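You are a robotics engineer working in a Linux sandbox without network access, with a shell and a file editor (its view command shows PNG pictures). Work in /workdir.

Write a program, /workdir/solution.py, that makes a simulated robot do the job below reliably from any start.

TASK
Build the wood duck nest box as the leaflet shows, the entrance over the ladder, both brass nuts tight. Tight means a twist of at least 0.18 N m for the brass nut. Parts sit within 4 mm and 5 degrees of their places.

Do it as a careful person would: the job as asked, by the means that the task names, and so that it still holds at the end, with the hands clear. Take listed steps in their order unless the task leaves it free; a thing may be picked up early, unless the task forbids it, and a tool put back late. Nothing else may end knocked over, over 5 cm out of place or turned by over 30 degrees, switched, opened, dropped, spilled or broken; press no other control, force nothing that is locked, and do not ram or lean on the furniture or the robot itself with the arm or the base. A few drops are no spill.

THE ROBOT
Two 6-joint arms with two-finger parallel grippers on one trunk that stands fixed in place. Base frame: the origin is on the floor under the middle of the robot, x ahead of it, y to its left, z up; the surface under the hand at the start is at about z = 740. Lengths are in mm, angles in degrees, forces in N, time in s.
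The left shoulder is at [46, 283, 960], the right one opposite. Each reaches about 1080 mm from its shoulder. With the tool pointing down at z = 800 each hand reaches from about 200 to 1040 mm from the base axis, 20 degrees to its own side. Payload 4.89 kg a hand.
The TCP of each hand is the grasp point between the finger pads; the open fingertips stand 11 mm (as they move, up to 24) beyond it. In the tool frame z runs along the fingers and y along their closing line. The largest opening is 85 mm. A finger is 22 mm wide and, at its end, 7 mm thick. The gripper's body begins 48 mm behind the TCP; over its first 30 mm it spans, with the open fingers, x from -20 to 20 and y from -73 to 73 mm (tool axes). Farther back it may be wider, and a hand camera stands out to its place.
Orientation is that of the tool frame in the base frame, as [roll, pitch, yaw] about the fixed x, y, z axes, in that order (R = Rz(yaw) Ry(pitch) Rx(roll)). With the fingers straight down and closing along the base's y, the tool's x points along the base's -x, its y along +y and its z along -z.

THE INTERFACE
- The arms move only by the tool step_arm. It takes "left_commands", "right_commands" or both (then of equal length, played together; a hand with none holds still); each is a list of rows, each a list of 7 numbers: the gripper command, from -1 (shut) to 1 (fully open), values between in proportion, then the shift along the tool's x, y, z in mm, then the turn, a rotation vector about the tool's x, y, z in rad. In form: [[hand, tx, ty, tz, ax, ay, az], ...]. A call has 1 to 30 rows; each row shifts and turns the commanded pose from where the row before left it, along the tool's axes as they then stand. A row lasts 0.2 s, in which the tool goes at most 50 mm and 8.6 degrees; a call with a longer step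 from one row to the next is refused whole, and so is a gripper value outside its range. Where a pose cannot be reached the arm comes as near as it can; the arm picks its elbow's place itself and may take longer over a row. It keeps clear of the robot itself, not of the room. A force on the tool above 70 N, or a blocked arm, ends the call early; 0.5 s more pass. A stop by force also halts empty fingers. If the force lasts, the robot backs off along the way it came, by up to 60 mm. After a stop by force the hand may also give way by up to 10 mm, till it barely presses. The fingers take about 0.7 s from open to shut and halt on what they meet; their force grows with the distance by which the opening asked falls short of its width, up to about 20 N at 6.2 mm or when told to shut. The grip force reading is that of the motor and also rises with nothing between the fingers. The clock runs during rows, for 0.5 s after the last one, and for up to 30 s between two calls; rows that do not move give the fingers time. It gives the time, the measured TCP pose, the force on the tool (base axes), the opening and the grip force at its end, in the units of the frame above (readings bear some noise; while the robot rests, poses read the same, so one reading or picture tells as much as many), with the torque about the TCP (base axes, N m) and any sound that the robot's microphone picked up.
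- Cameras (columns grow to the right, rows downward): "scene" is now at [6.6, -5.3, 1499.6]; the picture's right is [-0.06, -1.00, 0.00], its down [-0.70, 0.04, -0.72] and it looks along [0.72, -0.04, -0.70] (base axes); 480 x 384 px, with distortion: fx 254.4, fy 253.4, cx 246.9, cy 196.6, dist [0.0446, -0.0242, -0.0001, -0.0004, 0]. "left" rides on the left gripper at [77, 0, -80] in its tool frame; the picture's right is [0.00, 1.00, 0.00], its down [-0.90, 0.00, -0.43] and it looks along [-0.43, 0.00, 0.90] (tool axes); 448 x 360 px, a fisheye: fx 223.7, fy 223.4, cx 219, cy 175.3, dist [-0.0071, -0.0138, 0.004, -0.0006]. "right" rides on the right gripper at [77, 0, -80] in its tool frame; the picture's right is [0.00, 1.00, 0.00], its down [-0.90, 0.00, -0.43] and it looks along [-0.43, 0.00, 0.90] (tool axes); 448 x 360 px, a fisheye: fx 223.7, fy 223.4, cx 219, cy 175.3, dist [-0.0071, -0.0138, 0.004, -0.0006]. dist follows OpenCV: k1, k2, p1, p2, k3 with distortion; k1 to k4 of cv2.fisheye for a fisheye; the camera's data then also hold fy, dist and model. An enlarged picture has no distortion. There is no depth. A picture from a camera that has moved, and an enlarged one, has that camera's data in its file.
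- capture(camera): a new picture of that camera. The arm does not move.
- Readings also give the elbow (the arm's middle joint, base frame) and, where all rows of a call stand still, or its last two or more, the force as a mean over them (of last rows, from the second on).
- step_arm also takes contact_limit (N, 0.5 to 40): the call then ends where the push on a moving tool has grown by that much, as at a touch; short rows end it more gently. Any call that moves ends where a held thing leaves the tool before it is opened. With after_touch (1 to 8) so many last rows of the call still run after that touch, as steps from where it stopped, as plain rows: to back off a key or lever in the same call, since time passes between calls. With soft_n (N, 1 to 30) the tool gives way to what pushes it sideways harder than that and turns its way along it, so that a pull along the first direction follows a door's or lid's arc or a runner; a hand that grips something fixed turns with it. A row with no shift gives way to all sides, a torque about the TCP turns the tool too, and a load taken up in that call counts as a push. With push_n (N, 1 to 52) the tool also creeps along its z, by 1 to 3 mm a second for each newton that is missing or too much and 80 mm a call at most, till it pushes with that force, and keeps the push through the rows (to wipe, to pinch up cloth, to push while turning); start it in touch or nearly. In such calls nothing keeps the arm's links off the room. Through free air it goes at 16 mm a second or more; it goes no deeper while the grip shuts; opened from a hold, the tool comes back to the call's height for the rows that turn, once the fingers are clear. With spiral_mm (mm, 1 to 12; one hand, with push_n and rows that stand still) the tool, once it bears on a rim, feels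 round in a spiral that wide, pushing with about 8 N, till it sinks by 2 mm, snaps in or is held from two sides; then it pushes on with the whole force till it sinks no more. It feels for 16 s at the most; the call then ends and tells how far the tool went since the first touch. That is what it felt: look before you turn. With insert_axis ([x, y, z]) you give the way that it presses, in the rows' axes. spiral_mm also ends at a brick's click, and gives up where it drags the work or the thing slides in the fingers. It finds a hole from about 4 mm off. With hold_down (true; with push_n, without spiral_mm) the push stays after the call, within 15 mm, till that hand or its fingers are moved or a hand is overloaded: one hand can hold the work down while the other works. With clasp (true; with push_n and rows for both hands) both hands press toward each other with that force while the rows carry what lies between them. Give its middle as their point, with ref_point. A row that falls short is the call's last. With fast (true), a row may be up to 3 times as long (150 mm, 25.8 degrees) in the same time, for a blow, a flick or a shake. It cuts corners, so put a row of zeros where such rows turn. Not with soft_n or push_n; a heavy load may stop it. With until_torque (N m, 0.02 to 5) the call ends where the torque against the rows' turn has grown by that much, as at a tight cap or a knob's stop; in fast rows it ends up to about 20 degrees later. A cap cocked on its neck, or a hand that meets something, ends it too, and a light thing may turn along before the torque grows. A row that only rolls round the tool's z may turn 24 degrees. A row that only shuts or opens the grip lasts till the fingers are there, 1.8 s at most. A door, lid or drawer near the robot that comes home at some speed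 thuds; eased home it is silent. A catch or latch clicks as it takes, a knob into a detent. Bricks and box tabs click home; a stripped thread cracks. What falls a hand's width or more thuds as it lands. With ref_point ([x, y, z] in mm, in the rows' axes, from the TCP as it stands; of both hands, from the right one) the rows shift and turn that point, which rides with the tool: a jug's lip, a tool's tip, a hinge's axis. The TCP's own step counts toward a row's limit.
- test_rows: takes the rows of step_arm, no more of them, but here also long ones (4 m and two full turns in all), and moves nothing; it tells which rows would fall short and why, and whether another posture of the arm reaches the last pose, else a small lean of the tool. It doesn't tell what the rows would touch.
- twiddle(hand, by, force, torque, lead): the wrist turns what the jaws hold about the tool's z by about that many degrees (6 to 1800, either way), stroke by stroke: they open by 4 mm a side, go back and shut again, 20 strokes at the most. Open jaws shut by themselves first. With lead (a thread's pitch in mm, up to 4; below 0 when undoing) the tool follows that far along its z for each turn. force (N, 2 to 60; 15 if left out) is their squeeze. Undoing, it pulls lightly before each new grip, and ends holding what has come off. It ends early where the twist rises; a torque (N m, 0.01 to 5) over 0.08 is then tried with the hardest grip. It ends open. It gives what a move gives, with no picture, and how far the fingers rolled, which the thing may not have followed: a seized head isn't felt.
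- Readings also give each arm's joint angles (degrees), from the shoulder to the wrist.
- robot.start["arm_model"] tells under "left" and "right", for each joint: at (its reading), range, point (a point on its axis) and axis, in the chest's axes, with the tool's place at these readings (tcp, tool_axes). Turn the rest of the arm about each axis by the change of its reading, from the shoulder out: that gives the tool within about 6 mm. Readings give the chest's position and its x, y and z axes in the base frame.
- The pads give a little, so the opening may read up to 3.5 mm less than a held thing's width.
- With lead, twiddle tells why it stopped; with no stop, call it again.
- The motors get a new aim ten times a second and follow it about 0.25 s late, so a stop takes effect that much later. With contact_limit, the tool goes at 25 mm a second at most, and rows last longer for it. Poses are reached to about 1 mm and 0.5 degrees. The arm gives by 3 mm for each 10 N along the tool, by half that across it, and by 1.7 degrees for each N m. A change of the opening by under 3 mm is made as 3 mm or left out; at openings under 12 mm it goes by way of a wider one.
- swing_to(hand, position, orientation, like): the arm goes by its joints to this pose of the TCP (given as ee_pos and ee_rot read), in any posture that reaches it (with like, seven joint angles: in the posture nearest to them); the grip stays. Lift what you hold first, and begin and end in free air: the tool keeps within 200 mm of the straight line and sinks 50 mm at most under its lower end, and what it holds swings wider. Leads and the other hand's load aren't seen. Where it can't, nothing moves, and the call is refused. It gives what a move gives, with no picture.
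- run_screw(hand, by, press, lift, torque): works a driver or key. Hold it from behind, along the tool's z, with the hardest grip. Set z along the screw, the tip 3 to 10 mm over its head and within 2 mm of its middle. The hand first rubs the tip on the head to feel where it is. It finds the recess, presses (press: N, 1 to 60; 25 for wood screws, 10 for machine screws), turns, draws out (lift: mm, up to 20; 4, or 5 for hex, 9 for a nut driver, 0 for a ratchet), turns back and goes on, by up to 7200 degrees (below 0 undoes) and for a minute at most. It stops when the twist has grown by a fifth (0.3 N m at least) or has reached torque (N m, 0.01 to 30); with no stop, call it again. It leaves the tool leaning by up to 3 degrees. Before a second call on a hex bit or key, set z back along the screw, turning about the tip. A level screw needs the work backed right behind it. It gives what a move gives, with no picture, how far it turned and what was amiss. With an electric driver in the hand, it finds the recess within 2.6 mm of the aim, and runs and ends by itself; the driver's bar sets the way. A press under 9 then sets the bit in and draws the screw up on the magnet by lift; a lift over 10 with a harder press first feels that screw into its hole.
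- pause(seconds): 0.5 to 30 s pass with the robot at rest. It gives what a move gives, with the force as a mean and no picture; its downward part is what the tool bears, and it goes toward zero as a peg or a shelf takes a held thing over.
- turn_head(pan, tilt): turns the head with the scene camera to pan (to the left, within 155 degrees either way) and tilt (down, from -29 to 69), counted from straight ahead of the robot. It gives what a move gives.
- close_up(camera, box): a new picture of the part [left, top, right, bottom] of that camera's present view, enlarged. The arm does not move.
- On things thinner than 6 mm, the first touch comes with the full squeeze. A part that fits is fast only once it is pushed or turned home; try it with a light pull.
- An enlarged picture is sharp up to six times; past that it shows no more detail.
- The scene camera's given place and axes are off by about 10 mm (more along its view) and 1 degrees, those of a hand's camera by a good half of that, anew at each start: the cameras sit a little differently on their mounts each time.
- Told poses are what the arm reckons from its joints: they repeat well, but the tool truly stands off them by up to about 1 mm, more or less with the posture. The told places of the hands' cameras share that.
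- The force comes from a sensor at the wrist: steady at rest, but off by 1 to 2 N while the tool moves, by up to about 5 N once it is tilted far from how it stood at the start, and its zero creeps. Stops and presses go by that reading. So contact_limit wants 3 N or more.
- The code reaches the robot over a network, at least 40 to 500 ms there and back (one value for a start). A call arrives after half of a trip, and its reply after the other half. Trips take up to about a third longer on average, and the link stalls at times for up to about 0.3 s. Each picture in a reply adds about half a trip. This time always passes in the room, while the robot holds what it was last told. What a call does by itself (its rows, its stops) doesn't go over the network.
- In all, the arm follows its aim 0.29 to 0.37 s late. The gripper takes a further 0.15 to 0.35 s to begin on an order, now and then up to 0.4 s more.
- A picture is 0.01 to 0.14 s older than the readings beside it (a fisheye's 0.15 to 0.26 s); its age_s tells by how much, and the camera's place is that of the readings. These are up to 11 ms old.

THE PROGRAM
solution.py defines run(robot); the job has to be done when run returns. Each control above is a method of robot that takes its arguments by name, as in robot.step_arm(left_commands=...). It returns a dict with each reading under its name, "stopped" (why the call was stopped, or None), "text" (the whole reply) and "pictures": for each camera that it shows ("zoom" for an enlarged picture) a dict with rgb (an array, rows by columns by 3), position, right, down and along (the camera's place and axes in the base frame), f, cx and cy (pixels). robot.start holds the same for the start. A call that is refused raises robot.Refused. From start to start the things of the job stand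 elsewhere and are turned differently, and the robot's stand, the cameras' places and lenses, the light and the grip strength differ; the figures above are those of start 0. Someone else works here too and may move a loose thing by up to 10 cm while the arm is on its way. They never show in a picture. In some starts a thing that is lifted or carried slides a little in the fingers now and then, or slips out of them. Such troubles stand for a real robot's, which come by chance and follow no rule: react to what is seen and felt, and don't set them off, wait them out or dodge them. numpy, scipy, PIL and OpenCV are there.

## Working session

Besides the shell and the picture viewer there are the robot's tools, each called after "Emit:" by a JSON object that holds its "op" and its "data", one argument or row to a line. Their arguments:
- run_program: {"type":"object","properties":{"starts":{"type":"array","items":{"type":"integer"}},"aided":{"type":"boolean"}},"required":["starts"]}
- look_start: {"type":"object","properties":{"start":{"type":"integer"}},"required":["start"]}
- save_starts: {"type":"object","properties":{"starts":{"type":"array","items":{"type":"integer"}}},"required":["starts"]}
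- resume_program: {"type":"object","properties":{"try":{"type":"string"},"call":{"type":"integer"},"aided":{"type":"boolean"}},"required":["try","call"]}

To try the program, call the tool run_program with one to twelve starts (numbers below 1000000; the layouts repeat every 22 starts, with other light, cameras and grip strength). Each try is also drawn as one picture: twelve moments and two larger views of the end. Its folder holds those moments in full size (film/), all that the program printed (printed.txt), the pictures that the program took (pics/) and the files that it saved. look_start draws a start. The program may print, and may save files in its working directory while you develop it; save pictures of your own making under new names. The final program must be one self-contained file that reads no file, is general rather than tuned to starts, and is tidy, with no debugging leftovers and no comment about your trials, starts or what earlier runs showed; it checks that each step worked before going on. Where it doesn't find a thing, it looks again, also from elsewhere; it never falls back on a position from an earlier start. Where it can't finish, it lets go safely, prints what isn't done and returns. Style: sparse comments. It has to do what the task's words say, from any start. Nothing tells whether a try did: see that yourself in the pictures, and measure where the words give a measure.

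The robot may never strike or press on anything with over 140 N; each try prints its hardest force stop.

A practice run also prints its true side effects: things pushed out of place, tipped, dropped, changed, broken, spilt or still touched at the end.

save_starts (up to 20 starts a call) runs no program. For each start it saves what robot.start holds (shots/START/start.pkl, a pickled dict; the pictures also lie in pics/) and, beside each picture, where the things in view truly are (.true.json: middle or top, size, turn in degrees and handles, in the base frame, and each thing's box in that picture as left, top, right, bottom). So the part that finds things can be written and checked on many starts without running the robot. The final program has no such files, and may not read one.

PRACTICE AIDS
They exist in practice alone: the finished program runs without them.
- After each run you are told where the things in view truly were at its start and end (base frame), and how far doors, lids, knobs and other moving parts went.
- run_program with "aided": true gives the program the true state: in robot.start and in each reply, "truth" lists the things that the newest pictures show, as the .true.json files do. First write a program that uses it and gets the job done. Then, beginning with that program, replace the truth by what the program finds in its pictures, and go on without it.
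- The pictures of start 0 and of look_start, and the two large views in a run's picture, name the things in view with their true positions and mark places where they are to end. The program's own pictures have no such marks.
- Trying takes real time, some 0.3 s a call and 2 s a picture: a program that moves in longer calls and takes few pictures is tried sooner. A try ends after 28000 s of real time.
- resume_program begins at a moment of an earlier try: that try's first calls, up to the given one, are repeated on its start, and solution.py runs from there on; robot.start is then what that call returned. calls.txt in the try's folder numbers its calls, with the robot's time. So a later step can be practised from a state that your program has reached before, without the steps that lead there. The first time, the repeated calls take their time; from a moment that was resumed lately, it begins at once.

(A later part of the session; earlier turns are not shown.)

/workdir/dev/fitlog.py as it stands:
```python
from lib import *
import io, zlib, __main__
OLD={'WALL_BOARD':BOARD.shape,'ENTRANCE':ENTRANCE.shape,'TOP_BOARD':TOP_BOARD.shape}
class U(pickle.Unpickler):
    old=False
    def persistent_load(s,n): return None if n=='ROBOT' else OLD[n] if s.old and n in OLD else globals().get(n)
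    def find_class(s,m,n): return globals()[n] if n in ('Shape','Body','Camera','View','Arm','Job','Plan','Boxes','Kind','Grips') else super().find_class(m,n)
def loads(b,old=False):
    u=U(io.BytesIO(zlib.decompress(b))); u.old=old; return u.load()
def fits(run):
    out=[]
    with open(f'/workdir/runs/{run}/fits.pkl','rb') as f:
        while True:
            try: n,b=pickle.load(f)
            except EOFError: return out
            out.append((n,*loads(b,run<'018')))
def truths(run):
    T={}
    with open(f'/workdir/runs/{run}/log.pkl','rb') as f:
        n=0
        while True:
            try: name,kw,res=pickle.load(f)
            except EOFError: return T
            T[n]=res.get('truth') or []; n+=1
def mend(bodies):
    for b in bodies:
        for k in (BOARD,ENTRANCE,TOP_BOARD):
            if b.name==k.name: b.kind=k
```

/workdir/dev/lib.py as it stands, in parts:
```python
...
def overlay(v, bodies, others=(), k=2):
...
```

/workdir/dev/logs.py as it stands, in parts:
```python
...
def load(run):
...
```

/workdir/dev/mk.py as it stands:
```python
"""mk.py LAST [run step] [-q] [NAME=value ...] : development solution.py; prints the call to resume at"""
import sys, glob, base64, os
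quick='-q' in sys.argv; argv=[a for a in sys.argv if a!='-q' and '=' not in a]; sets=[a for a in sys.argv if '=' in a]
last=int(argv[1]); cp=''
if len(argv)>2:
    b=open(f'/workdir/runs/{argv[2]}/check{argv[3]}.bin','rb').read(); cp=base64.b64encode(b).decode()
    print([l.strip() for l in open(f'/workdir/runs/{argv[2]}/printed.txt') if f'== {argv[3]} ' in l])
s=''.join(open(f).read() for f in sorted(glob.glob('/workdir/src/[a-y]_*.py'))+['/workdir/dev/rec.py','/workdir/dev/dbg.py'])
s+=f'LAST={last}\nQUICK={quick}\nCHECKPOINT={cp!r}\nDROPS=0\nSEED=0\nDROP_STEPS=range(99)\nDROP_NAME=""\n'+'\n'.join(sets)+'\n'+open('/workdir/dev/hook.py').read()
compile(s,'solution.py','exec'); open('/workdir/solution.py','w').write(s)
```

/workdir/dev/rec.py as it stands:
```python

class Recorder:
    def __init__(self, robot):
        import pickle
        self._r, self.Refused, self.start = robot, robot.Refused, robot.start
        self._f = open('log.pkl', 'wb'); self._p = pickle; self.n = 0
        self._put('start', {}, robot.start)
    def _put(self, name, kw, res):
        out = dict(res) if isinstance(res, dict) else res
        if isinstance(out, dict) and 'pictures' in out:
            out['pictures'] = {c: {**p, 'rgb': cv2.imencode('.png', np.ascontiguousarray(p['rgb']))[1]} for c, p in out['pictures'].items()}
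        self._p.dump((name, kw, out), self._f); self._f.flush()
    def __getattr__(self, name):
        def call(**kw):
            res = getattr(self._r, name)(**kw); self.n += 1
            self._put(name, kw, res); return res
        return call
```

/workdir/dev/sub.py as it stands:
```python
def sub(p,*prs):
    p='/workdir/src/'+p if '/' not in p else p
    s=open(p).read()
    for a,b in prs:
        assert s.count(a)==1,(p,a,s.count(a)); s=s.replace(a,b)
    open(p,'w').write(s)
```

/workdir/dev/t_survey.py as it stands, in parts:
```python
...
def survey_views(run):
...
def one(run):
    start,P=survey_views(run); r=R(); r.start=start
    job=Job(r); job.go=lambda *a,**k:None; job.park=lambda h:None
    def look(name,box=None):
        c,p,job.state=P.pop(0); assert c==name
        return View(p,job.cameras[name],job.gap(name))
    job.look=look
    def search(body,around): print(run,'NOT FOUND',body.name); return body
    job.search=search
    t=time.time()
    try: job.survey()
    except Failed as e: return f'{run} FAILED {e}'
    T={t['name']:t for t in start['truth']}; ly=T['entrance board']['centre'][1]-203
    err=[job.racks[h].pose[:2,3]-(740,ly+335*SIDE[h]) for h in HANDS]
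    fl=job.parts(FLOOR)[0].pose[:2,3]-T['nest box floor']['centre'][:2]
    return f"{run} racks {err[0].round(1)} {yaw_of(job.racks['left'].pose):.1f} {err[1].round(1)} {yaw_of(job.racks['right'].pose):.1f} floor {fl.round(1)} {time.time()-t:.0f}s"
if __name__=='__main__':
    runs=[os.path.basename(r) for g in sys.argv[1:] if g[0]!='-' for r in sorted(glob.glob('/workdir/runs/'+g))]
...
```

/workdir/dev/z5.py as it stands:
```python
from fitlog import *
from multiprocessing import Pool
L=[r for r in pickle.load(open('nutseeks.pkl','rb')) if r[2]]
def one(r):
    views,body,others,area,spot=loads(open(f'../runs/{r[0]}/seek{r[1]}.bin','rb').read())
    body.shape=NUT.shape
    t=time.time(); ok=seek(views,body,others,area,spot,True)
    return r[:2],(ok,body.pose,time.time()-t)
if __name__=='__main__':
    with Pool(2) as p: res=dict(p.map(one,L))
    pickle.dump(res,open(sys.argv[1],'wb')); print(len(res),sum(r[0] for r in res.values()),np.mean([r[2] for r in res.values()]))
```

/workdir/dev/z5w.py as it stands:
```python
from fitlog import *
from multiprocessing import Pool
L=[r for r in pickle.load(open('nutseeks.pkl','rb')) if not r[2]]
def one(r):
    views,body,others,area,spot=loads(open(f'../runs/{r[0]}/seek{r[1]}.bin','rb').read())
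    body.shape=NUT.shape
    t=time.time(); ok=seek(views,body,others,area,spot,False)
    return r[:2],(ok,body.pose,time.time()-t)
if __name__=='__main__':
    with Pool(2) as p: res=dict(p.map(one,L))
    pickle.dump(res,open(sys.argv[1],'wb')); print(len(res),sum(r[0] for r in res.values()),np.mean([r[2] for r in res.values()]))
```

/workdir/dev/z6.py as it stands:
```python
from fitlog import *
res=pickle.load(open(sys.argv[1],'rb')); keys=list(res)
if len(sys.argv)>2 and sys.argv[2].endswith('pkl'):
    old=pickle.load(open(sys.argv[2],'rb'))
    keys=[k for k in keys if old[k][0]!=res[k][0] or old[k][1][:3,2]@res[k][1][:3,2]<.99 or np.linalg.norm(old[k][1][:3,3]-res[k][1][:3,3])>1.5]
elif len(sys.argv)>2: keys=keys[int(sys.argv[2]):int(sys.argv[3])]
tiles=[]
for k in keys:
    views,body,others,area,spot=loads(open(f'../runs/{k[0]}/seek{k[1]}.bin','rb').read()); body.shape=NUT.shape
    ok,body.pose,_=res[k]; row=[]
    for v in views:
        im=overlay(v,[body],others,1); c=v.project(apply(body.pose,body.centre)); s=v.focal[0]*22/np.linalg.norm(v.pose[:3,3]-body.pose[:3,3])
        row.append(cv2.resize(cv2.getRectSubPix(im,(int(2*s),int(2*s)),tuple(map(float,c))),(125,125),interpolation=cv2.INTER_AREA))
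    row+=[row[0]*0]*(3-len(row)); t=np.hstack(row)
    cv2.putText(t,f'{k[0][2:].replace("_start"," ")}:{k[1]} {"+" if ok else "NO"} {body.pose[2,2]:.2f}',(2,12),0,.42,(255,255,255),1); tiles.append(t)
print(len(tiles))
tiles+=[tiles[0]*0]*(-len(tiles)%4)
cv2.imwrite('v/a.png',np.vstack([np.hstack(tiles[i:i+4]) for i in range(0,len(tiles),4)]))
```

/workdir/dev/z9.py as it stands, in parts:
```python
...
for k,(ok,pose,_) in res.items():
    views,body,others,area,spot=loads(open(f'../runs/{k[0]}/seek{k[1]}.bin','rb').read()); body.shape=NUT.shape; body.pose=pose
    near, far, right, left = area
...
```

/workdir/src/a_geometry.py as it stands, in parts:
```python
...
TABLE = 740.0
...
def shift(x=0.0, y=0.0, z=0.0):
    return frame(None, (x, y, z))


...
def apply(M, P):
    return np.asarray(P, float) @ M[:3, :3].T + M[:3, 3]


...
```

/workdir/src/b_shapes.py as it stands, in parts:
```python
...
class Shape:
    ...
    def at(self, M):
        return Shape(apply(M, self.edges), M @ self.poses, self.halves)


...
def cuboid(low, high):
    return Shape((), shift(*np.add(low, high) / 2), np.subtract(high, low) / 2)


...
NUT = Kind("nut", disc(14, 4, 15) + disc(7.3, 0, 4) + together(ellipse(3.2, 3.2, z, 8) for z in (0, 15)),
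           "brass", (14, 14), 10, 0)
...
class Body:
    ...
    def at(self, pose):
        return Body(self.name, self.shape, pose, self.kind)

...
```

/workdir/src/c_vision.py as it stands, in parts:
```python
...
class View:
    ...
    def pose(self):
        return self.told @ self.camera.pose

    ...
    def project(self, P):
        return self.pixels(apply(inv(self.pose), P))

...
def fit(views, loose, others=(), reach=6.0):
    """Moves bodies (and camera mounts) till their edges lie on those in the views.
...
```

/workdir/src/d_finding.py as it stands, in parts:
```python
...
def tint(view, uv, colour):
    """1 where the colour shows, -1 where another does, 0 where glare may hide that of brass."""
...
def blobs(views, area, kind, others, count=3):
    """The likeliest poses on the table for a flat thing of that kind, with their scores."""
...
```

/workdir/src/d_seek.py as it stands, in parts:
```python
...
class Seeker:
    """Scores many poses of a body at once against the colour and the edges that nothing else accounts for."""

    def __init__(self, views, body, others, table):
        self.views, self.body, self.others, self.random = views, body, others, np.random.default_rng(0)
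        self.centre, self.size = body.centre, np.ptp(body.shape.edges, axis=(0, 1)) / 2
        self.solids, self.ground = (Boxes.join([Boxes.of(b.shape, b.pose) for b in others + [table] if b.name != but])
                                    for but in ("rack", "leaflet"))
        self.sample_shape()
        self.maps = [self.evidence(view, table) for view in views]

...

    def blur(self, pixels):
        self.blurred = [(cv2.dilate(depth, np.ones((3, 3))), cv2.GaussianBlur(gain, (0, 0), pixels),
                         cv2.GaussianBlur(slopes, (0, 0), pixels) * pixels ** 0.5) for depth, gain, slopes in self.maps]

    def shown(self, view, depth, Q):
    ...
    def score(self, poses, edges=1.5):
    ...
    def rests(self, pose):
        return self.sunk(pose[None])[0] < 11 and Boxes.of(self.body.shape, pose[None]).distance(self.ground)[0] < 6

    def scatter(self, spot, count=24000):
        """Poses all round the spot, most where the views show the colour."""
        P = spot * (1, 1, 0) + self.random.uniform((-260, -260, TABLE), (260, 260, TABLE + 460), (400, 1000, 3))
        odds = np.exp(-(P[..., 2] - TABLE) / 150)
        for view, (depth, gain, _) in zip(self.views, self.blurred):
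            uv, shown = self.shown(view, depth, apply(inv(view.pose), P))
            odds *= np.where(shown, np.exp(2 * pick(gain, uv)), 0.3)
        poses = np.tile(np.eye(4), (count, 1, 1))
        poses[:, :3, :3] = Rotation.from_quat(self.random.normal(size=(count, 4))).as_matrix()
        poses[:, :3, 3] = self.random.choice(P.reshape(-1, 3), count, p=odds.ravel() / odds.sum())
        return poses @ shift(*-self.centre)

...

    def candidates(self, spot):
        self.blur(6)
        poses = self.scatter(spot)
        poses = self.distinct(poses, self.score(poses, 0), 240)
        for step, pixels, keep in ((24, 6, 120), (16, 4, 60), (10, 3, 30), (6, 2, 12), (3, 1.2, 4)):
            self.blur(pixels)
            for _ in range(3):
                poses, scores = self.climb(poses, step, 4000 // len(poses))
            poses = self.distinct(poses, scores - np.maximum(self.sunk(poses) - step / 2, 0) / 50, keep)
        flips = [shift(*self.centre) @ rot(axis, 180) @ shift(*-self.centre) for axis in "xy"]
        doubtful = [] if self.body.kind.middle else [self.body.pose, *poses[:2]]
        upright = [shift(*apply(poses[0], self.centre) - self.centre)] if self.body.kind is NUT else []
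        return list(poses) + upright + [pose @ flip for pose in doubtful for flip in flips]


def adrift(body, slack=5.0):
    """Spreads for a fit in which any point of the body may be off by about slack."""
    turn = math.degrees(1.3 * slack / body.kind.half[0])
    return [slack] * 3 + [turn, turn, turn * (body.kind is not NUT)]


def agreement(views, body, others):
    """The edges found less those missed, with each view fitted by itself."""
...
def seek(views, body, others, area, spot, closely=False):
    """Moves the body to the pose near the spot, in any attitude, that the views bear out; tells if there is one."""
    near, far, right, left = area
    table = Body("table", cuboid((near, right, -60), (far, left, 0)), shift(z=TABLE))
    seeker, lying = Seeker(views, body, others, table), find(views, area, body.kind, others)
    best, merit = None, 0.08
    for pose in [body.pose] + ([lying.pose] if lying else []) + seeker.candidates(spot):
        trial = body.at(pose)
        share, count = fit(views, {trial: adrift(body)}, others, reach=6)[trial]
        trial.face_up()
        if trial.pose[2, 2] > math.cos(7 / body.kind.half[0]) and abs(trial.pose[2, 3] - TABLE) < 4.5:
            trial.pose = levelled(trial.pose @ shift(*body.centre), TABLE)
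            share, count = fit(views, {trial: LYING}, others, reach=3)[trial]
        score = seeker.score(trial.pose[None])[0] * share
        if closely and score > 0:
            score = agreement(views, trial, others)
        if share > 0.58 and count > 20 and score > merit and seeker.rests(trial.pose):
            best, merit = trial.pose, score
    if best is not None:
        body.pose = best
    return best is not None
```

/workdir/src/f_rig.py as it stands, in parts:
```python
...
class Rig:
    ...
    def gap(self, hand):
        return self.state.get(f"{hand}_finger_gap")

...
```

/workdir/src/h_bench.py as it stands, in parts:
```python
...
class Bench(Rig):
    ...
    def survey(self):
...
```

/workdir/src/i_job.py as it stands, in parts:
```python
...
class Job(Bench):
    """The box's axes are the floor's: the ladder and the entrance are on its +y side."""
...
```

```bash
cd /workdir/dev; cat > /tmp/e1.py <<'EOF'
from sub import sub
sub('d_seek.py',
('''    def __init__(self, views, body, others, table):
        self.views, self.body, self.others, self.random = views, body, others, np.random.default_rng(0)
        self.centre, self.size = body.centre, np.ptp(body.shape.edges, axis=(0, 1)) / 2
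''','''    def __init__(self, views, body, others, table, spot):
        self.views, self.body, self.others, self.random = views, body, others, np.random.default_rng(0)
        self.centre, self.size, self.spot = body.centre, np.ptp(body.shape.edges, axis=(0, 1)) / 2, spot
'''),
('''    def blur(self, pixels):
''','''    def blur(self, pixels):
        view = self.views[0]
        pixels = np.clip(view.focal[0] * self.size.max() / np.linalg.norm(view.pose[:3, 3] - self.spot) / 6, 1, pixels)
'''),
('''    def scatter(self, spot, count=24000):''','''    def scatter(self, count=24000):'''),
('''        P = spot * (1, 1, 0) + self.random.uniform((-260, -260, TABLE), (260, 260, TABLE + 460), (400, 1000, 3))
''','''        P = self.spot * (1, 1, 0) + self.random.uniform((-260, -260, TABLE), (260, 260, TABLE + 460), (400, 1000, 3))
'''),
('''    def candidates(self, spot):''','''    def candidates(self):'''),
('self.scatter(spot)','self.scatter()'),
('Seeker(views, body, others, table), find','Seeker(views, body, others, table, spot), find'),
('seeker.candidates(spot)','seeker.candidates()'))
EOF
PYTHONPATH=. python /tmp/e1.py; export OMP_NUM_THREADS=1 OPENBLAS_NUM_THREADS=1; cp w_new.pkl w_1.pkl; timeout 550 python z5w.py w_new.pkl
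cat > z11.py <<'EOF'
from fitlog import *
res=pickle.load(open('w_new.pkl','rb')); old=pickle.load(open(sys.argv[1],'rb'))
for k in res:
    a,b=old[k],res[k]
    if a[0]!=b[0] or a[0] and np.linalg.norm(apply(a[1],np.array([0,0,7.5]))-apply(b[1],np.array([0,0,7.5])))>6: print(k,a[0],a[1][:3,3],'->',b[0],b[1][:3,3],b[1][2,2].round(2))
print([f'{k[0][-3:]}:{k[1]}' for k in res if not res[k][0]])
EOF
python z11.py w_1.pkl
```

```text
122 79 5.596457788201629
('024_start85', 476) False [635.75 551.45 740.  ] -> True [738.22 595.41 741.91] 0.79
('024_start89', 70) True [ 908.96 -453.68  740.  ] -> True [ 913.51 -456.68  733.95] 0.96
('026_start112', 39) False [671.21 -61.27 740.  ] -> True [ 715.2  -211.55  768.49] 0.28
('026_start112', 45) False [671.21 -61.27 740.  ] -> True [ 723.44 -220.96  756.24] -0.67
('026_start113', 63) True [652.81 642.1  757.56] -> True [639.63 638.18 753.78] -0.03
('026_start118', 38) False [658.43 184.05 740.  ] -> True [783.41 207.02 739.29] 0.88
('026_start121', 39) False [783.87 157.59 740.  ] -> True [850.14 256.09 752.26] 0.06
['t73:372', 't73:379', 't73:386', 't73:393', 't73:400', 't73:406', 't73:413', 't73:419', 't82:67', 't82:74', 't82:81', 't82:89', 't82:96', 't82:103', 't82:109', 't85:483', '112:51', '112:57', '112:65', '112:74', '112:81', '112:87', '112:93', '112:99', '119:38', '119:45', '119:51', '119:59', '119:71', '119:78', '119:85', '119:92', '119:99', '119:105', '121:45', '121:51', '121:58', '121:65', '121:72', '121:79', '121:86', '121:92', '121:99']
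```

```bash
cd /workdir/dev; cat > z12.py <<'EOF'
from fitlog import *
res=pickle.load(open('w_new.pkl','rb')); tiles=[]
for a in sys.argv[1:]:
    k=[k for k in res if f"{k[0].split('start')[1]}:{k[1]}"==a][0]
    views,body,others,area,spot=loads(open(f'../runs/{k[0]}/seek{k[1]}.bin','rb').read()); body.shape=NUT.shape
    ok,body.pose,_=res[k]; row=[]
    for v in views:
        im=v.rgb[...,::-1].copy()
        if ok:
            c=v.project(apply(body.pose,body.centre)); im=cv2.getRectSubPix(im,(100,100),tuple(map(float,c)))
        else:
            h,w=v.rgb.shape[:2]; uv=np.stack(np.meshgrid(np.arange(w),np.arange(h)),-1); im[tint(v,uv,'brass')>0]=(0,255,0)
        row.append(cv2.resize(im,(250,250)))
    row+=[row[0]*0]*(3-len(row)); t=np.hstack(row); cv2.putText(t,f'{a} {ok}',(2,14),0,.5,(255,255,255),1); tiles.append(t)
tiles+=[tiles[0]*0]*(-len(tiles)%2)
cv2.imwrite('v/a.png',np.vstack([np.hstack(tiles[i:i+2]) for i in range(0,len(tiles),2)]))
EOF
python z12.py 85:476 85:483 112:39 112:45 113:63 121:39 119:38 119:45
```

```text
(no output)
```

View /workdir/dev/v/a.png

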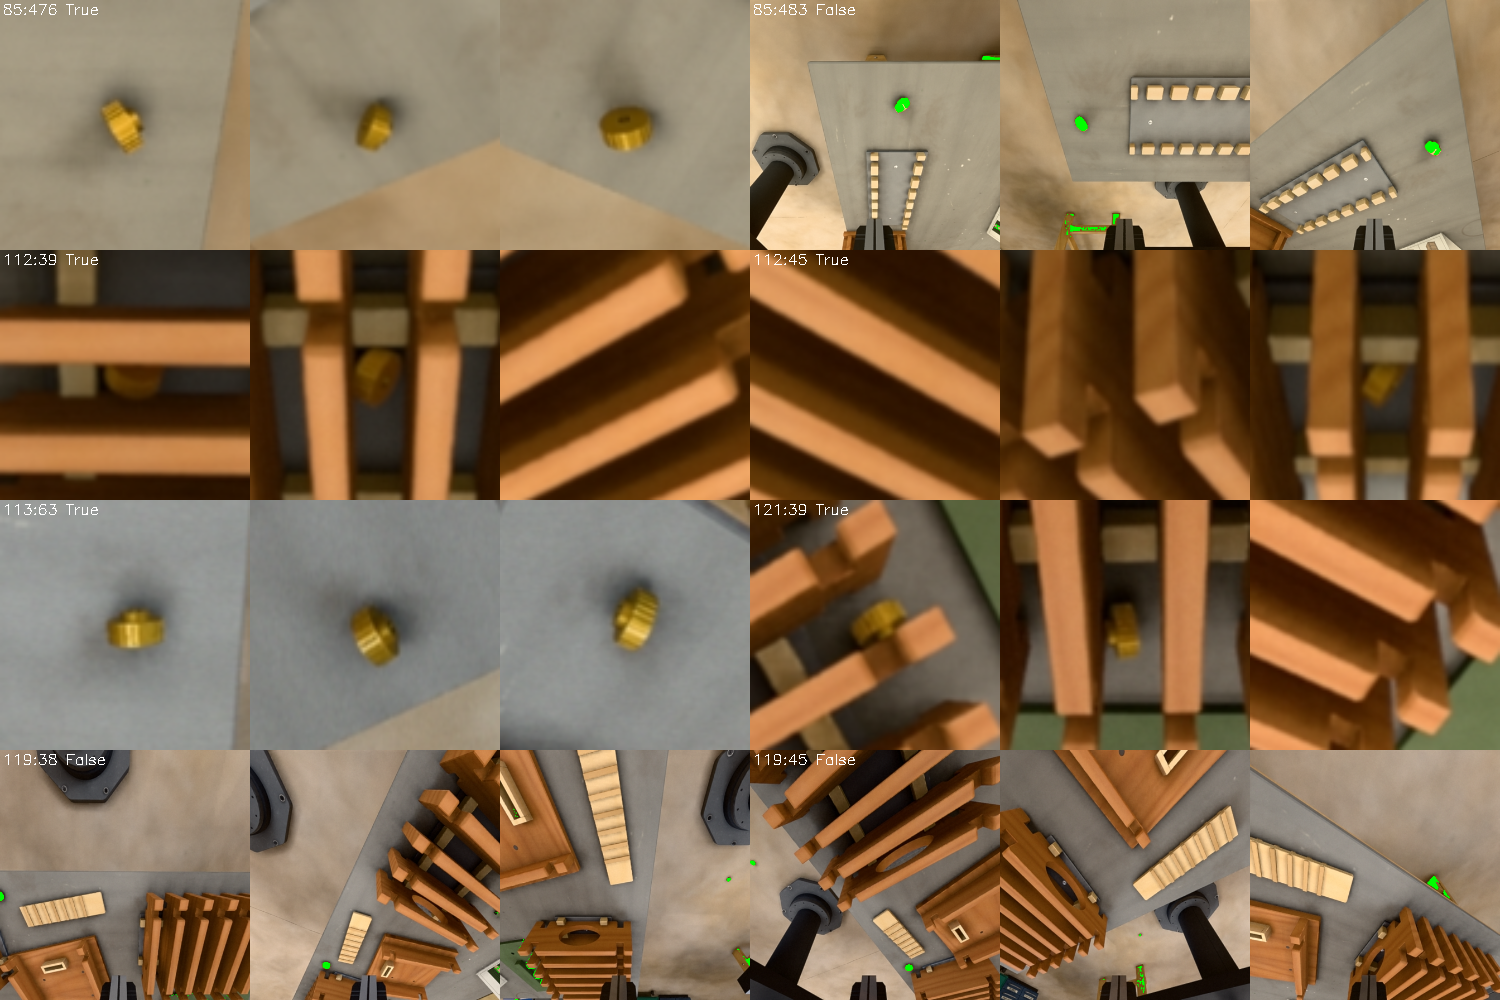

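```bash
cd /workdir/dev; cat > z10.py <<'EOF'
from fitlog import *
for a in sys.argv[1:]:
  run,n=a.split(':')
  views,body,others,area,spot=loads(open(f'../runs/{run}/seek{n}.bin','rb').read()); body.shape=body.kind.shape
  near, far, right, left = area
  S=Seeker(views,body,others,Body("table", cuboid((near, right, -60), (far, left, 0)), shift(z=TABLE)),spot)
  print(a,spot,[v.camera.name for v in views],[(p[:2,3].round(),round(s,2)) for p,s in blobs(views,area,body.kind,others)])
  for pose in S.candidates()[:5]:
    tr=body.at(pose); r=fit(views,{tr:adrift(body)},others,reach=6)[tr]
    print(apply(pose,body.centre),pose[:3,2],S.score(pose[None]),'->',apply(tr.pose,body.centre),tr.pose[:3,2],np.round(r,2),round(agreement(views,tr,others),2),S.rests(tr.pose),S.score(tr.pose[None]))
EOF
python z10.py 024_start85:483 024_start85:476 024_start85:489
```

```text
024_start85:483 [685.38 497.83 760.  ] ['left', 'left', 'left'] [(array([738., 588.]), 0.79)]
[739.52 587.43 748.61] [-0.01 -0.18  0.98] [1.67] -> [740.59 586.78 748.94] [ 0.03 -0.06  1.  ] [ 0.45 73.  ] 0.01 True [1.53]
[739.38 588.37 748.34] [-0.   -0.35  0.94] [1.67] -> [740.59 588.14 747.37] [-0.   -0.25  0.97] [ 0.44 73.  ] 0.0 True [1.58]
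[738.39 588.79 747.91] [ 0.15 -0.39  0.91] [1.68] -> [738.11 589.18 746.05] [ 0.36 -0.41  0.84] [ 0.5 68. ] 0.02 True [1.41]
[737.89 588.81 749.04] [ 0.14 -0.42  0.9 ] [1.67] -> [738.77 589.59 746.79] [ 0.14 -0.37  0.92] [ 0.45 71.  ] 0.0 True [1.62]
[739.52 587.43 748.61] [0. 0. 1.] [1.29] -> [740.52 586.68 749.27] [0.03 0.06 1.  ] [ 0.53 77.  ] 0.01 True [1.28]
024_start85:476 [685.38 497.83 760.  ] ['left', 'left', 'left'] [(array([738., 591.]), 0.8)]
[739.26 590.23 749.32] [-0.38 -0.58  0.72] [1.57] -> [740.46 591.71 748.47] [-0.39 -0.45  0.8 ] [ 0.46 56.  ] 0.0 True [1.35]
[736.95 591.4  746.41] [ 0.26 -0.57  0.78] [1.59] -> [738.3  592.4  746.67] [ 0.18 -0.69  0.7 ] [ 0.57 51.  ] 0.01 True [1.46]
[736.97 590.07 747.8 ] [ 0.11 -0.55  0.83] [1.54] -> [739.51 590.95 747.8 ] [ 0.17 -0.59  0.79] [ 0.6 53. ] 0.01 True [1.4]
[738.47 589.54 747.85] [-0.16 -0.44  0.88] [1.53] -> [739.78 592.04 747.36] [-0.26 -0.41  0.88] [ 0.45 55.  ] 0.0 True [1.4]
[739.26 590.23 749.32] [0. 0. 1.] [1.3] -> [738.21 591.03 748.07] [-0.09  0.16  0.98] [ 0.37 52.  ] -0.01 True [1.26]
024_start85:489 [718.45 502.8  760.  ] ['left', 'left', 'left'] [(array([741., 585.]), 0.78), (array([1335., -618.]), 0.67), (array([1344., -639.]), 0.51)]
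[740.25 587.1  750.84] [-0.42  0.35  0.83] [1.71] -> [740.4  586.97 751.95] [-0.5   0.52  0.69] [ 0.66 74.  ] 0.04 True [1.45]
[737.96 589.98 753.35] [ 0.53 -0.84 -0.11] [1.71] -> [738.19 589.3  753.05] [ 0.56 -0.83  0.01] [ 0.83 78.  ] 0.06 True [1.69]
[740.   587.39 750.21] [-0.5   0.49  0.71] [1.69] -> [741.01 586.32 751.28] [-0.51  0.52  0.69] [ 0.67 73.  ] 0.03 True [1.32]
[739.01 587.32 751.79] [-0.19  0.5   0.84] [1.68] -> [739.8  584.39 749.25] [-0.2   0.65  0.74] [ 0.7 66. ] 0.04 True [1.47]
[740.25 587.1  750.84] [0. 0. 1.] [1.39] -> [739.4  588.91 751.99] [0.02 0.06 1.  ] [ 0.53 62.  ] 0.01 True [1.35]
```

```bash
cd /workdir/dev; cat > /tmp/e1.py <<'EOF'
from sub import sub
sub('d_seek.py',
('''    best, merit = None, 0.08
''','''    best, merit, needed = None, 0.08, 0.3 if body.kind is NUT and not closely else 0.58
'''),
('if share > 0.58 and count > 20','if share > needed and count > 20'))
EOF
PYTHONPATH=. python /tmp/e1.py; export OMP_NUM_THREADS=1 OPENBLAS_NUM_THREADS=1; cp w_new.pkl w_2.pkl; (python z5w.py w_new.pkl; python z11.py w_2.pkl; cp n_new.pkl n_1.pkl; python z5.py n_new.pkl;  python z6.py n_new.pkl n_1.pkl; python t_survey.py '02[3-7]_*') > reg.txt 2>&1; cat reg.txt
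```

```text
Still running in the background as job /tmp/bash_jobs.1000/82efa609adef (pid 12738).
```

```bash
cd /workdir/dev; cat reg.txt
```

```text
122 81 5.76994291289908
('024_start85', 483) False [635.75 551.45 740.  ] -> True [735.44 592.25 739.75] 0.84
('026_start113', 63) True [639.63 638.18 753.78] -> True [652.85 643.3  740.  ] 1.0
('026_start121', 45) False [783.87 157.59 740.  ] -> True [850.34 262.35 763.85] -0.51
['t73:372', 't73:379', 't73:386', 't73:393', 't73:400', 't73:406', 't73:413', 't73:419', 't82:67', 't82:74', 't82:81', 't82:89', 't82:96', 't82:103', 't82:109', '112:51', '112:57', '112:65', '112:74', '112:81', '112:87', '112:93', '112:99', '119:38', '119:45', '119:51', '119:59', '119:71', '119:78', '119:85', '119:92', '119:99', '119:105', '121:51', '121:58', '121:65', '121:72', '121:79', '121:86', '121:92', '121:99']
71 69 6.408565823460968
1
multiprocessing.pool.RemoteTraceback: 
"""
Traceback (most recent call last):
  File "/workdir/dev/t_survey.py", line 29, in one
    start,P=survey_views(run); r=R(); r.start=start
            ~~~~~~~~~~~~^^^^^
  File "/workdir/dev/t_survey.py", line 8, in survey_views
    name,kw,res=pickle.load(f)
                ~~~~~~~~~~~^^^
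EOFError: Ran out of input
"""

The above exception was the direct cause of the following exception:

Traceback (most recent call last):
  File "/workdir/dev/t_survey.py", line 47, in <module>
    for s in p.imap(one,runs): print(s,flush=True)
             ~~~~~~^^^^^^^^^^
EOFError: Ran out of input
```

```bash
cd /workdir/dev; export OMP_NUM_THREADS=1 OPENBLAS_NUM_THREADS=1; python - <<'EOF'
s=open('t_survey.py').read()
a=s.index("    T={t['name']"); b=s.index("if __name__")
s=s[:a]+'''    old=loads(open(f'/workdir/runs/{run}/check1.bin','rb').read())[2]
    worst=max(min(np.linalg.norm(t.pose[:2,3]-o.pose[:2,3]) for t in job.things if t.name==o.name) for o in old.things)
    return f"{run[2:]} {worst:.1f}"
'''+s[b:].replace("print(s,flush=True)","print(s,end=' | ',flush=True)")
open('t_survey2.py','w').write(s)
EOF
timeout 560 python t_survey2.py '02[4-7]_*' '020_*'
```

```text
4_start82 0.0 | 4_start83 0.1 | 4_start84 0.0 | 4_start85 1.1 | 4_start88 0.0 | 4_start89 0.0 | 4_start90 0.0 | 4_start91 0.0 | 4_start92 1.4 | 4_start93 0.0 | 4_start94 0.0 | 4_start95 598.4 | 5_start100 0.0 | 5_start101 0.0 | 5_start102 0.1 | 5_start103 0.0 | 5_start104 0.0 | 5_start105 0.0 | 5_start106 0.0 | 5_start107 1.0 | 5_start96 0.0 | 5_start97 0.0 | 5_start98 0.0 | 5_start99 0.0 | 6_start110 0.0 | 6_start111 0.0 | 6_start112 0.0 | 6_start113 0.0 | 6_start114 0.0 | 6_start115 0.1 | 6_start116 0.0 | 6_start117 0.0 | 6_start118 0.0 | 6_start119 0.0 | 6_start120 0.0 | 6_start121 0.9 | 7_start122 0.0 | 7_start123 0.0 | 7_start124 0.0 | 7_start125 0.0 | 7_start126 0.0 | 7_start127 0.0 | 7_start128 0.0 | 7_start129 0.0 | 0_start70 0.1 | 0_start71 0.1 | 0_start72 194.0 | 0_start73 0.0 | 0_start74 0.0 | 0_start75 0.2 | 0_start76 0.1 | 0_start77 0.1 | 0_start78 0.0 | 0_start79 0.1 | 0_start80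 0.5 | 0_start81 0.0 | 
```

```bash
cd /workdir/dev; cat > z13.py <<'EOF'
import sys; A=sys.argv[1:]; sys.argv=['x']
from t_survey2 import *
ims=[]
for run in A:
    start,P=survey_views(run); r=R(); r.start=start
    job=Job(r); job.go=lambda *a,**k:None; job.park=lambda h:None; VV=[]
    def look(name,box=None):
        c,p,job.state=P.pop(0); VV.append(View(p,job.cameras[name],job.gap(name))); return VV[-1]
    job.look=look
    def search(body,around): print(run,'NOT FOUND',body.name); return body
    job.search=search; job.survey()
    old=loads(open(f'/workdir/runs/{run}/check1.bin','rb').read())[2]
    for j in (job,old): print(run,[(t.name,t.pose[:2,3].round().tolist()) for t in j.things if 'board' not in t.name])
    ims.append(np.hstack([cv2.resize(overlay(v,[t for t in job.things if 'board' not in t.name and len(t.shape.edges)],job.things,1),(375,320)) for v in VV[-4:]]))
cv2.imwrite('v/a.png',np.vstack(ims))
EOF
python z13.py 024_start95 020_start72
```

```text
024_start95 [('rack', [740.0, 336.0]), ('rack', [739.0, -335.0]), ('floor', [885.0, -11.0]), ('roof half', [1067.0, -348.0]), ('roof half', [963.0, 307.0]), ('batten', [772.0, -558.0]), ('ladder', [646.0, -15.0]), ('leaflet', [1107.0, 140.0]), ('nut', [672.0, 142.0]), ('nut', [592.0, 165.0])]
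024_start95 [('rack', [740.0, 336.0]), ('rack', [739.0, -335.0]), ('floor', [885.0, -11.0]), ('roof half', [1067.0, -348.0]), ('roof half', [963.0, 307.0]), ('batten', [772.0, -558.0]), ('ladder', [646.0, -15.0]), ('nut', [672.0, 142.0]), ('nut', [1241.0, 327.0]), ('leaflet', [1107.0, 140.0])]
020_start72 NOT FOUND nut
020_start72 [('rack', [741.0, 384.0]), ('rack', [740.0, -285.0]), ('floor', [814.0, 49.0]), ('roof half', [1034.0, -358.0]), ('roof half', [960.0, 452.0]), ('batten', [765.0, -504.0]), ('ladder', [623.0, 66.0]), ('leaflet', [1126.0, 268.0]), ('nut', [633.0, -99.0]), ('nut', [741.0, 50.0])]
020_start72 [('rack', [741.0, 384.0]), ('rack', [740.0, -285.0]), ('floor', [814.0, 49.0]), ('roof half', [1034.0, -358.0]), ('roof half', [960.0, 452.0]), ('batten', [765.0, -504.0]), ('ladder', [623.0, 66.0]), ('nut', [633.0, -99.0]), ('nut', [851.0, 210.0]), ('leaflet', [1126.0, 268.0])]
```

View /workdir/dev/v/a.png

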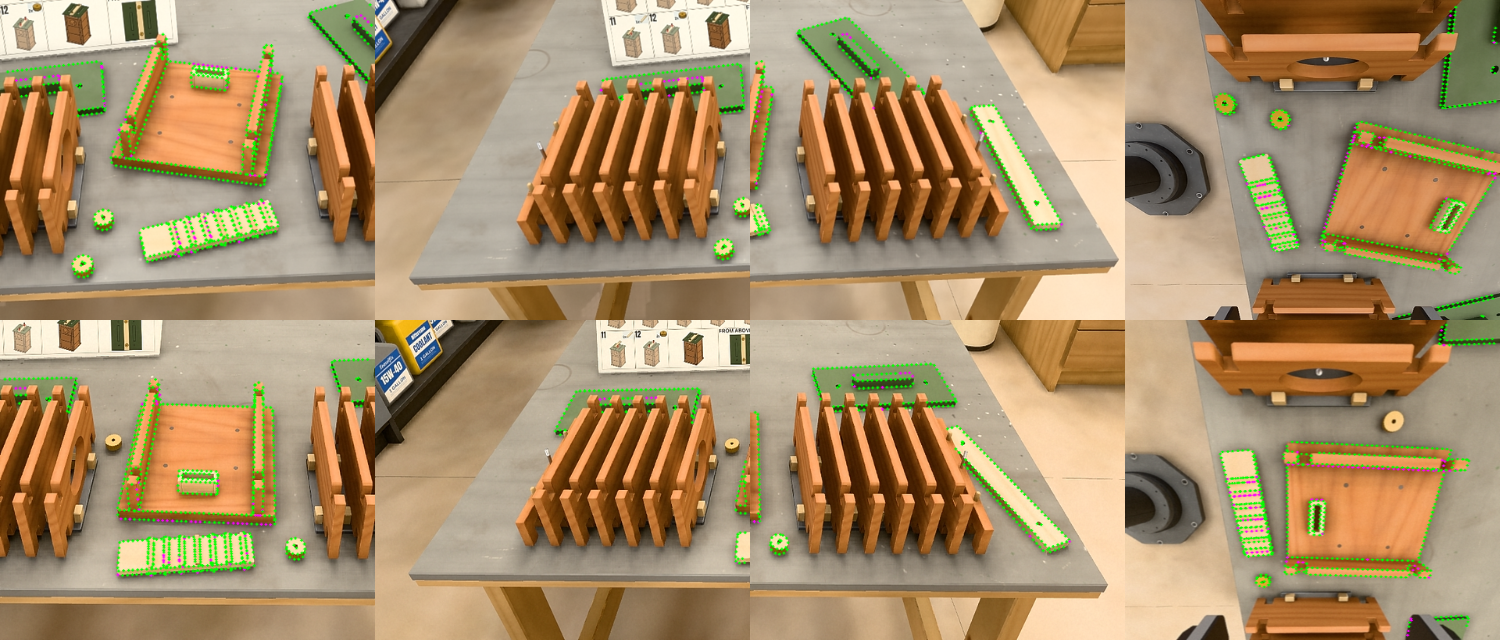

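```bash
cd /workdir; cp -r src src_bak_1350; python dev/mk.py 99; wc -l solution.py; cat dev/digest.sh
```

```text
2225 solution.py
#!/bin/bash
# digest.sh BATCH : troubles and recoveries
for r in /workdir/runs/$1_*; do echo "# $(basename $r)"; grep -a -E 'trying again|SEEK|FAILED|ALL DONE|LETTING|SOUND|Traceback|Error|TAB_|END_|STUD_|seat False|set down at .* \[.* (0\.[0-8].|-[01]\...)\]$|may show' $r/printed.txt | grep -v 'out of reach\|SOUND' | sed -e 's/| clock.*//' -e 's/spot \[[^]]*\] //' -e 's/ x \[[^]]*\]//' -e 's/ grip \[.*off/ off/' -e 's/: trying again//' | uniq -f1 | cut -c1-150 | head -${2:-14}; done
```

Emit:
{"op": "run_program", "data": {
  "starts": [132,142,143,144,145,146,147,148,149,150,151,152]
}}

```text
start 132: the program ran to its end; ended at 1222 s after 369 calls; force stops 0; side effects: none; picture: runs/029_start132/film.png
truly, at the start (base frame, mm): nest box floor middle [805.0, -7.0, 777.0], turned -90.0 degrees; wall board middle [740.0, 247.0, 804.0], turned 0.0 degrees; wall board middle [740.0, -247.0, 804.0], turned 0.0 degrees; wall board middle [740.0, 291.0, 804.0], turned 0.0 degrees; wall board middle [740.0, -291.0, 804.0], turned 0.0 degrees; wall board middle [740.0, 335.0, 804.0], turned 0.0 degrees; wall board middle [740.0, -335.0, 804.0], turned 0.0 degrees; wall board middle [740.0, 379.0, 804.0], turned 0.0 degrees; wall board middle [740.0, -379.0, 804.0], turned 0.0 degrees; entrance board middle [740.0, 203.0, 804.0], turned 0.0 degrees; wall board middle [740.0, -203.0, 804.0], turned 0.0 degrees; wall board middle [740.0, 423.0, 804.0], turned 0.0 degrees; wall board middle [740.0, -423.0, 804.0], turned 0.0 degrees; top board middle [740.0, 467.0, 795.0], turned 0.0 degrees; top board middle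 [740.0, -467.0, 795.0], turned 0.0 degrees; duckling ladder middle [619.0, 17.0, 749.0], turned -5.0 degrees
truly, at the end (base frame, mm): nest box floor middle [683.0, 1.0, 777.0], turned -180.0 degrees; wall board middle [682.0, 98.0, 814.0], turned 0.0 degrees; wall board middle [585.0, 1.0, 869.0], turned 90.0 degrees; wall board middle [780.0, 2.0, 869.0], turned 90.0 degrees; wall board middle [684.0, -96.0, 924.0], turned 0.0 degrees; wall board middle [682.0, 99.0, 924.0], turned 0.0 degrees; wall board middle [586.0, 1.0, 979.0], turned 90.0 degrees; wall board middle [781.0, 2.0, 979.0], turned -90.0 degrees; wall board middle [684.0, -96.0, 1034.0], turned 0.0 degrees; entrance board middle [682.0, 99.0, 1034.0], turned 0.0 degrees; wall board middle [683.0, -96.0, 814.0], turned 0.0 degrees; wall board middle [781.0, 2.0, 1089.0], turned -89.0 degrees; wall board middle [586.0, 1.0, 1089.0], turned 91.0 degrees; top board middle [682.0, 99.0, 1135.0], turned 0.0 degrees; top board middle [685.0, -96.0, 1135.0], turned 1.0 degrees; duckling ladder middle [683.0, 76.0, 859.0], turned 0.0 degrees
----------------------------------------------------------------------------------------------------------------------------------------------------------------------------------------------------------------------------------------------------------------------------------------------------------------------------------------------------------------------------------------------------------------------------------------------------------------------------------------------------------------------------------------------------------------------------------------------------------------------------------------------------------------------------------------------------------------------------------------------------------------------------------------------------------------------------------------------------------------------------------------------------------------------------------------------------------------------------------------------------------------------------------------------------------------------------------------------------------------------------------------------------------------------------------------------------------------------------------------------------------------------------------------------------------------------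---------------------------------------------------------------------------------------------------------------------------------------------------------------------------------------------------------------------------------------------------------------------------------------------------------------------------------------------------------------------------------------------------------------------------------------------------------------------------------------------------------------------------------------------------------------------------------------------------------------------------------------------------------------------------------------------------------------------------------------------------------------------------------------------------------------------------------------------------------------------------------------------------------------------------------------------------------------------------------------------------------------------------------------------------------------------------------------------------------------------------------------------------------------------------------------------------------------------------------------------------------------
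 369 ALL DONE

start 142: the program ran to its end; ended at 1060 s after 335 calls; force stops 0; side effects: none; picture: runs/029_start142/film.png
truly, at the start (base frame, mm): nest box floor middle [801.0, -33.0, 777.0], turned -90.0 degrees; wall board middle [740.0, 247.0, 804.0], turned 0.0 degrees; wall board middle [740.0, -247.0, 804.0], turned 0.0 degrees; wall board middle [740.0, 291.0, 804.0], turned 0.0 degrees; wall board middle [740.0, -291.0, 804.0], turned 0.0 degrees; wall board middle [740.0, 335.0, 804.0], turned 0.0 degrees; wall board middle [740.0, -335.0, 804.0], turned 0.0 degrees; wall board middle [740.0, 379.0, 804.0], turned 0.0 degrees; wall board middle [740.0, -379.0, 804.0], turned 0.0 degrees; entrance board middle [740.0, 203.0, 804.0], turned 0.0 degrees; wall board middle [740.0, -203.0, 804.0], turned 0.0 degrees; wall board middle [740.0, 423.0, 804.0], turned 0.0 degrees; wall board middle [740.0, -423.0, 804.0], turned 0.0 degrees; top board middle [740.0, 467.0, 795.0], turned 0.0 degrees; top board middle [740.0, -467.0, 795.0], turned 0.0 degrees; duckling ladder middle [623.0, -10.0, 749.0], turned 5.0 degrees
truly, at the end (base frame, mm): nest box floor middle [684.0, 0.0, 777.0], turned -179.0 degrees; wall board middle [683.0, 97.0, 814.0], turned 1.0 degrees; wall board middle [587.0, -2.0, 869.0], turned 91.0 degrees; wall board middle [782.0, 0.0, 869.0], turned 91.0 degrees; wall board middle [685.0, -98.0, 924.0], turned 0.0 degrees; wall board middle [683.0, 97.0, 924.0], turned 0.0 degrees; wall board middle [587.0, -1.0, 979.0], turned 91.0 degrees; wall board middle [782.0, 0.0, 979.0], turned -89.0 degrees; wall board middle [686.0, -98.0, 1034.0], turned 0.0 degrees; entrance board middle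 [684.0, 97.0, 1034.0], turned 0.0 degrees; wall board middle [685.0, -98.0, 814.0], turned 1.0 degrees; wall board middle [783.0, 0.0, 1089.0], turned -90.0 degrees; wall board middle [587.0, 0.0, 1089.0], turned 90.0 degrees; top board middle [685.0, 98.0, 1135.0], turned 0.0 degrees; top board middle [685.0, -97.0, 1135.0], turned 0.0 degrees; duckling ladder middle [683.0, 74.0, 859.0], turned 1.0 degrees
-------------------------------------------------------------------------------------------------------------------------------------------------------------------------------------------------------------------------------------------------------------------------------------------------------------------------------------------------------------------------------------------------------------------------------------------------------------------------------------------------------------------------------------------------------------------------------------------------------------------------------------------------------------------------------------------------------------------------------------------------------------------------------------------------------------------------------------------------------------------------------------------------------------------------------------------------------------------------------------------------------------------------------------------------------------------------------------------------------------------------------------------------------------------------------------------------------------------------------------------------------------------------------------------------------------------------------------------------------------------------------------------------------------------------------------------------------------------------------------------------------------------------------------------------------------------------------------------------------------------------------------------------------------------------------------------------------------------------------------------------------------------------------------------------------------------------------------------------------------------------------------------------------------------------------------------------------------------------------------------------------------------------------------------------------------------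------------------------------------------------------------------------------------------------------------------------------------------------------------------------------------------------------------------------------------------------------------------------------------------------------------------------------------------------------------------------------------------------------------------------------------------------------------------------------------------------------------------
 335 ALL DONE

start 143: the program ran to its end; ended at 1659 s after 502 calls; force stops 0; side effects: none; picture: runs/029_start143/film.png
truly, at the start (base frame, mm): nest box floor middle [815.0, 0.0, 777.0], turned -90.0 degrees; wall board middle [740.0, 247.0, 804.0], turned 0.0 degrees; wall board middle [740.0, -247.0, 804.0], turned 0.0 degrees; wall board middle [740.0, 291.0, 804.0], turned 0.0 degrees; wall board middle [740.0, -291.0, 804.0], turned 0.0 degrees; wall board middle [740.0, 335.0, 804.0], turned 0.0 degrees; wall board middle [740.0, -335.0, 804.0], turned 0.0 degrees; wall board middle [740.0, 379.0, 804.0], turned 0.0 degrees; wall board middle [740.0, -379.0, 804.0], turned 0.0 degrees; entrance board middle [740.0, 203.0, 804.0], turned 0.0 degrees; wall board middle [740.0, -203.0, 804.0], turned 0.0 degrees; wall board middle [740.0, 423.0, 804.0], turned 0.0 degrees; wall board middle [740.0, -423.0, 804.0], turned 0.0 degrees; top board middle [740.0, 467.0, 795.0], turned 0.0 degrees; top board middle [740.0, -467.0, 795.0], turned 0.0 degrees; duckling ladder middle [632.0, -46.0, 749.0], turned 6.0 degrees
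truly, at the end (base frame, mm): nest box floor middle [682.0, 0.0, 777.0], turned -180.0 degrees; wall board middle [682.0, 97.0, 814.0], turned 0.0 degrees; wall board middle [779.0, 0.0, 869.0], turned 90.0 degrees; wall board middle [584.0, -1.0, 869.0], turned 90.0 degrees; wall board middle [682.0, -98.0, 924.0], turned 0.0 degrees; wall board middle [681.0, 97.0, 924.0], turned 0.0 degrees; wall board middle [779.0, -1.0, 979.0], turned 90.0 degrees; wall board middle [584.0, -1.0, 979.0], turned -90.0 degrees; wall board middle [683.0, -98.0, 1034.0], turned 0.0 degrees; entrance board middle [680.0, 97.0, 1034.0], turned 0.0 degrees; wall board middle [682.0, -98.0, 814.0], turned 0.0 degrees; wall board middle [584.0, -2.0, 1089.0], turned -89.0 degrees; wall board middle [779.0, 0.0, 1089.0], turned 91.0 degrees; top board middle [680.0, 97.0, 1135.0], turned 0.0 degrees; top board middle [684.0, -98.0, 1135.0], turned 1.0 degrees; duckling ladder middle [682.0, 75.0, 859.0], turned 0.0 degrees
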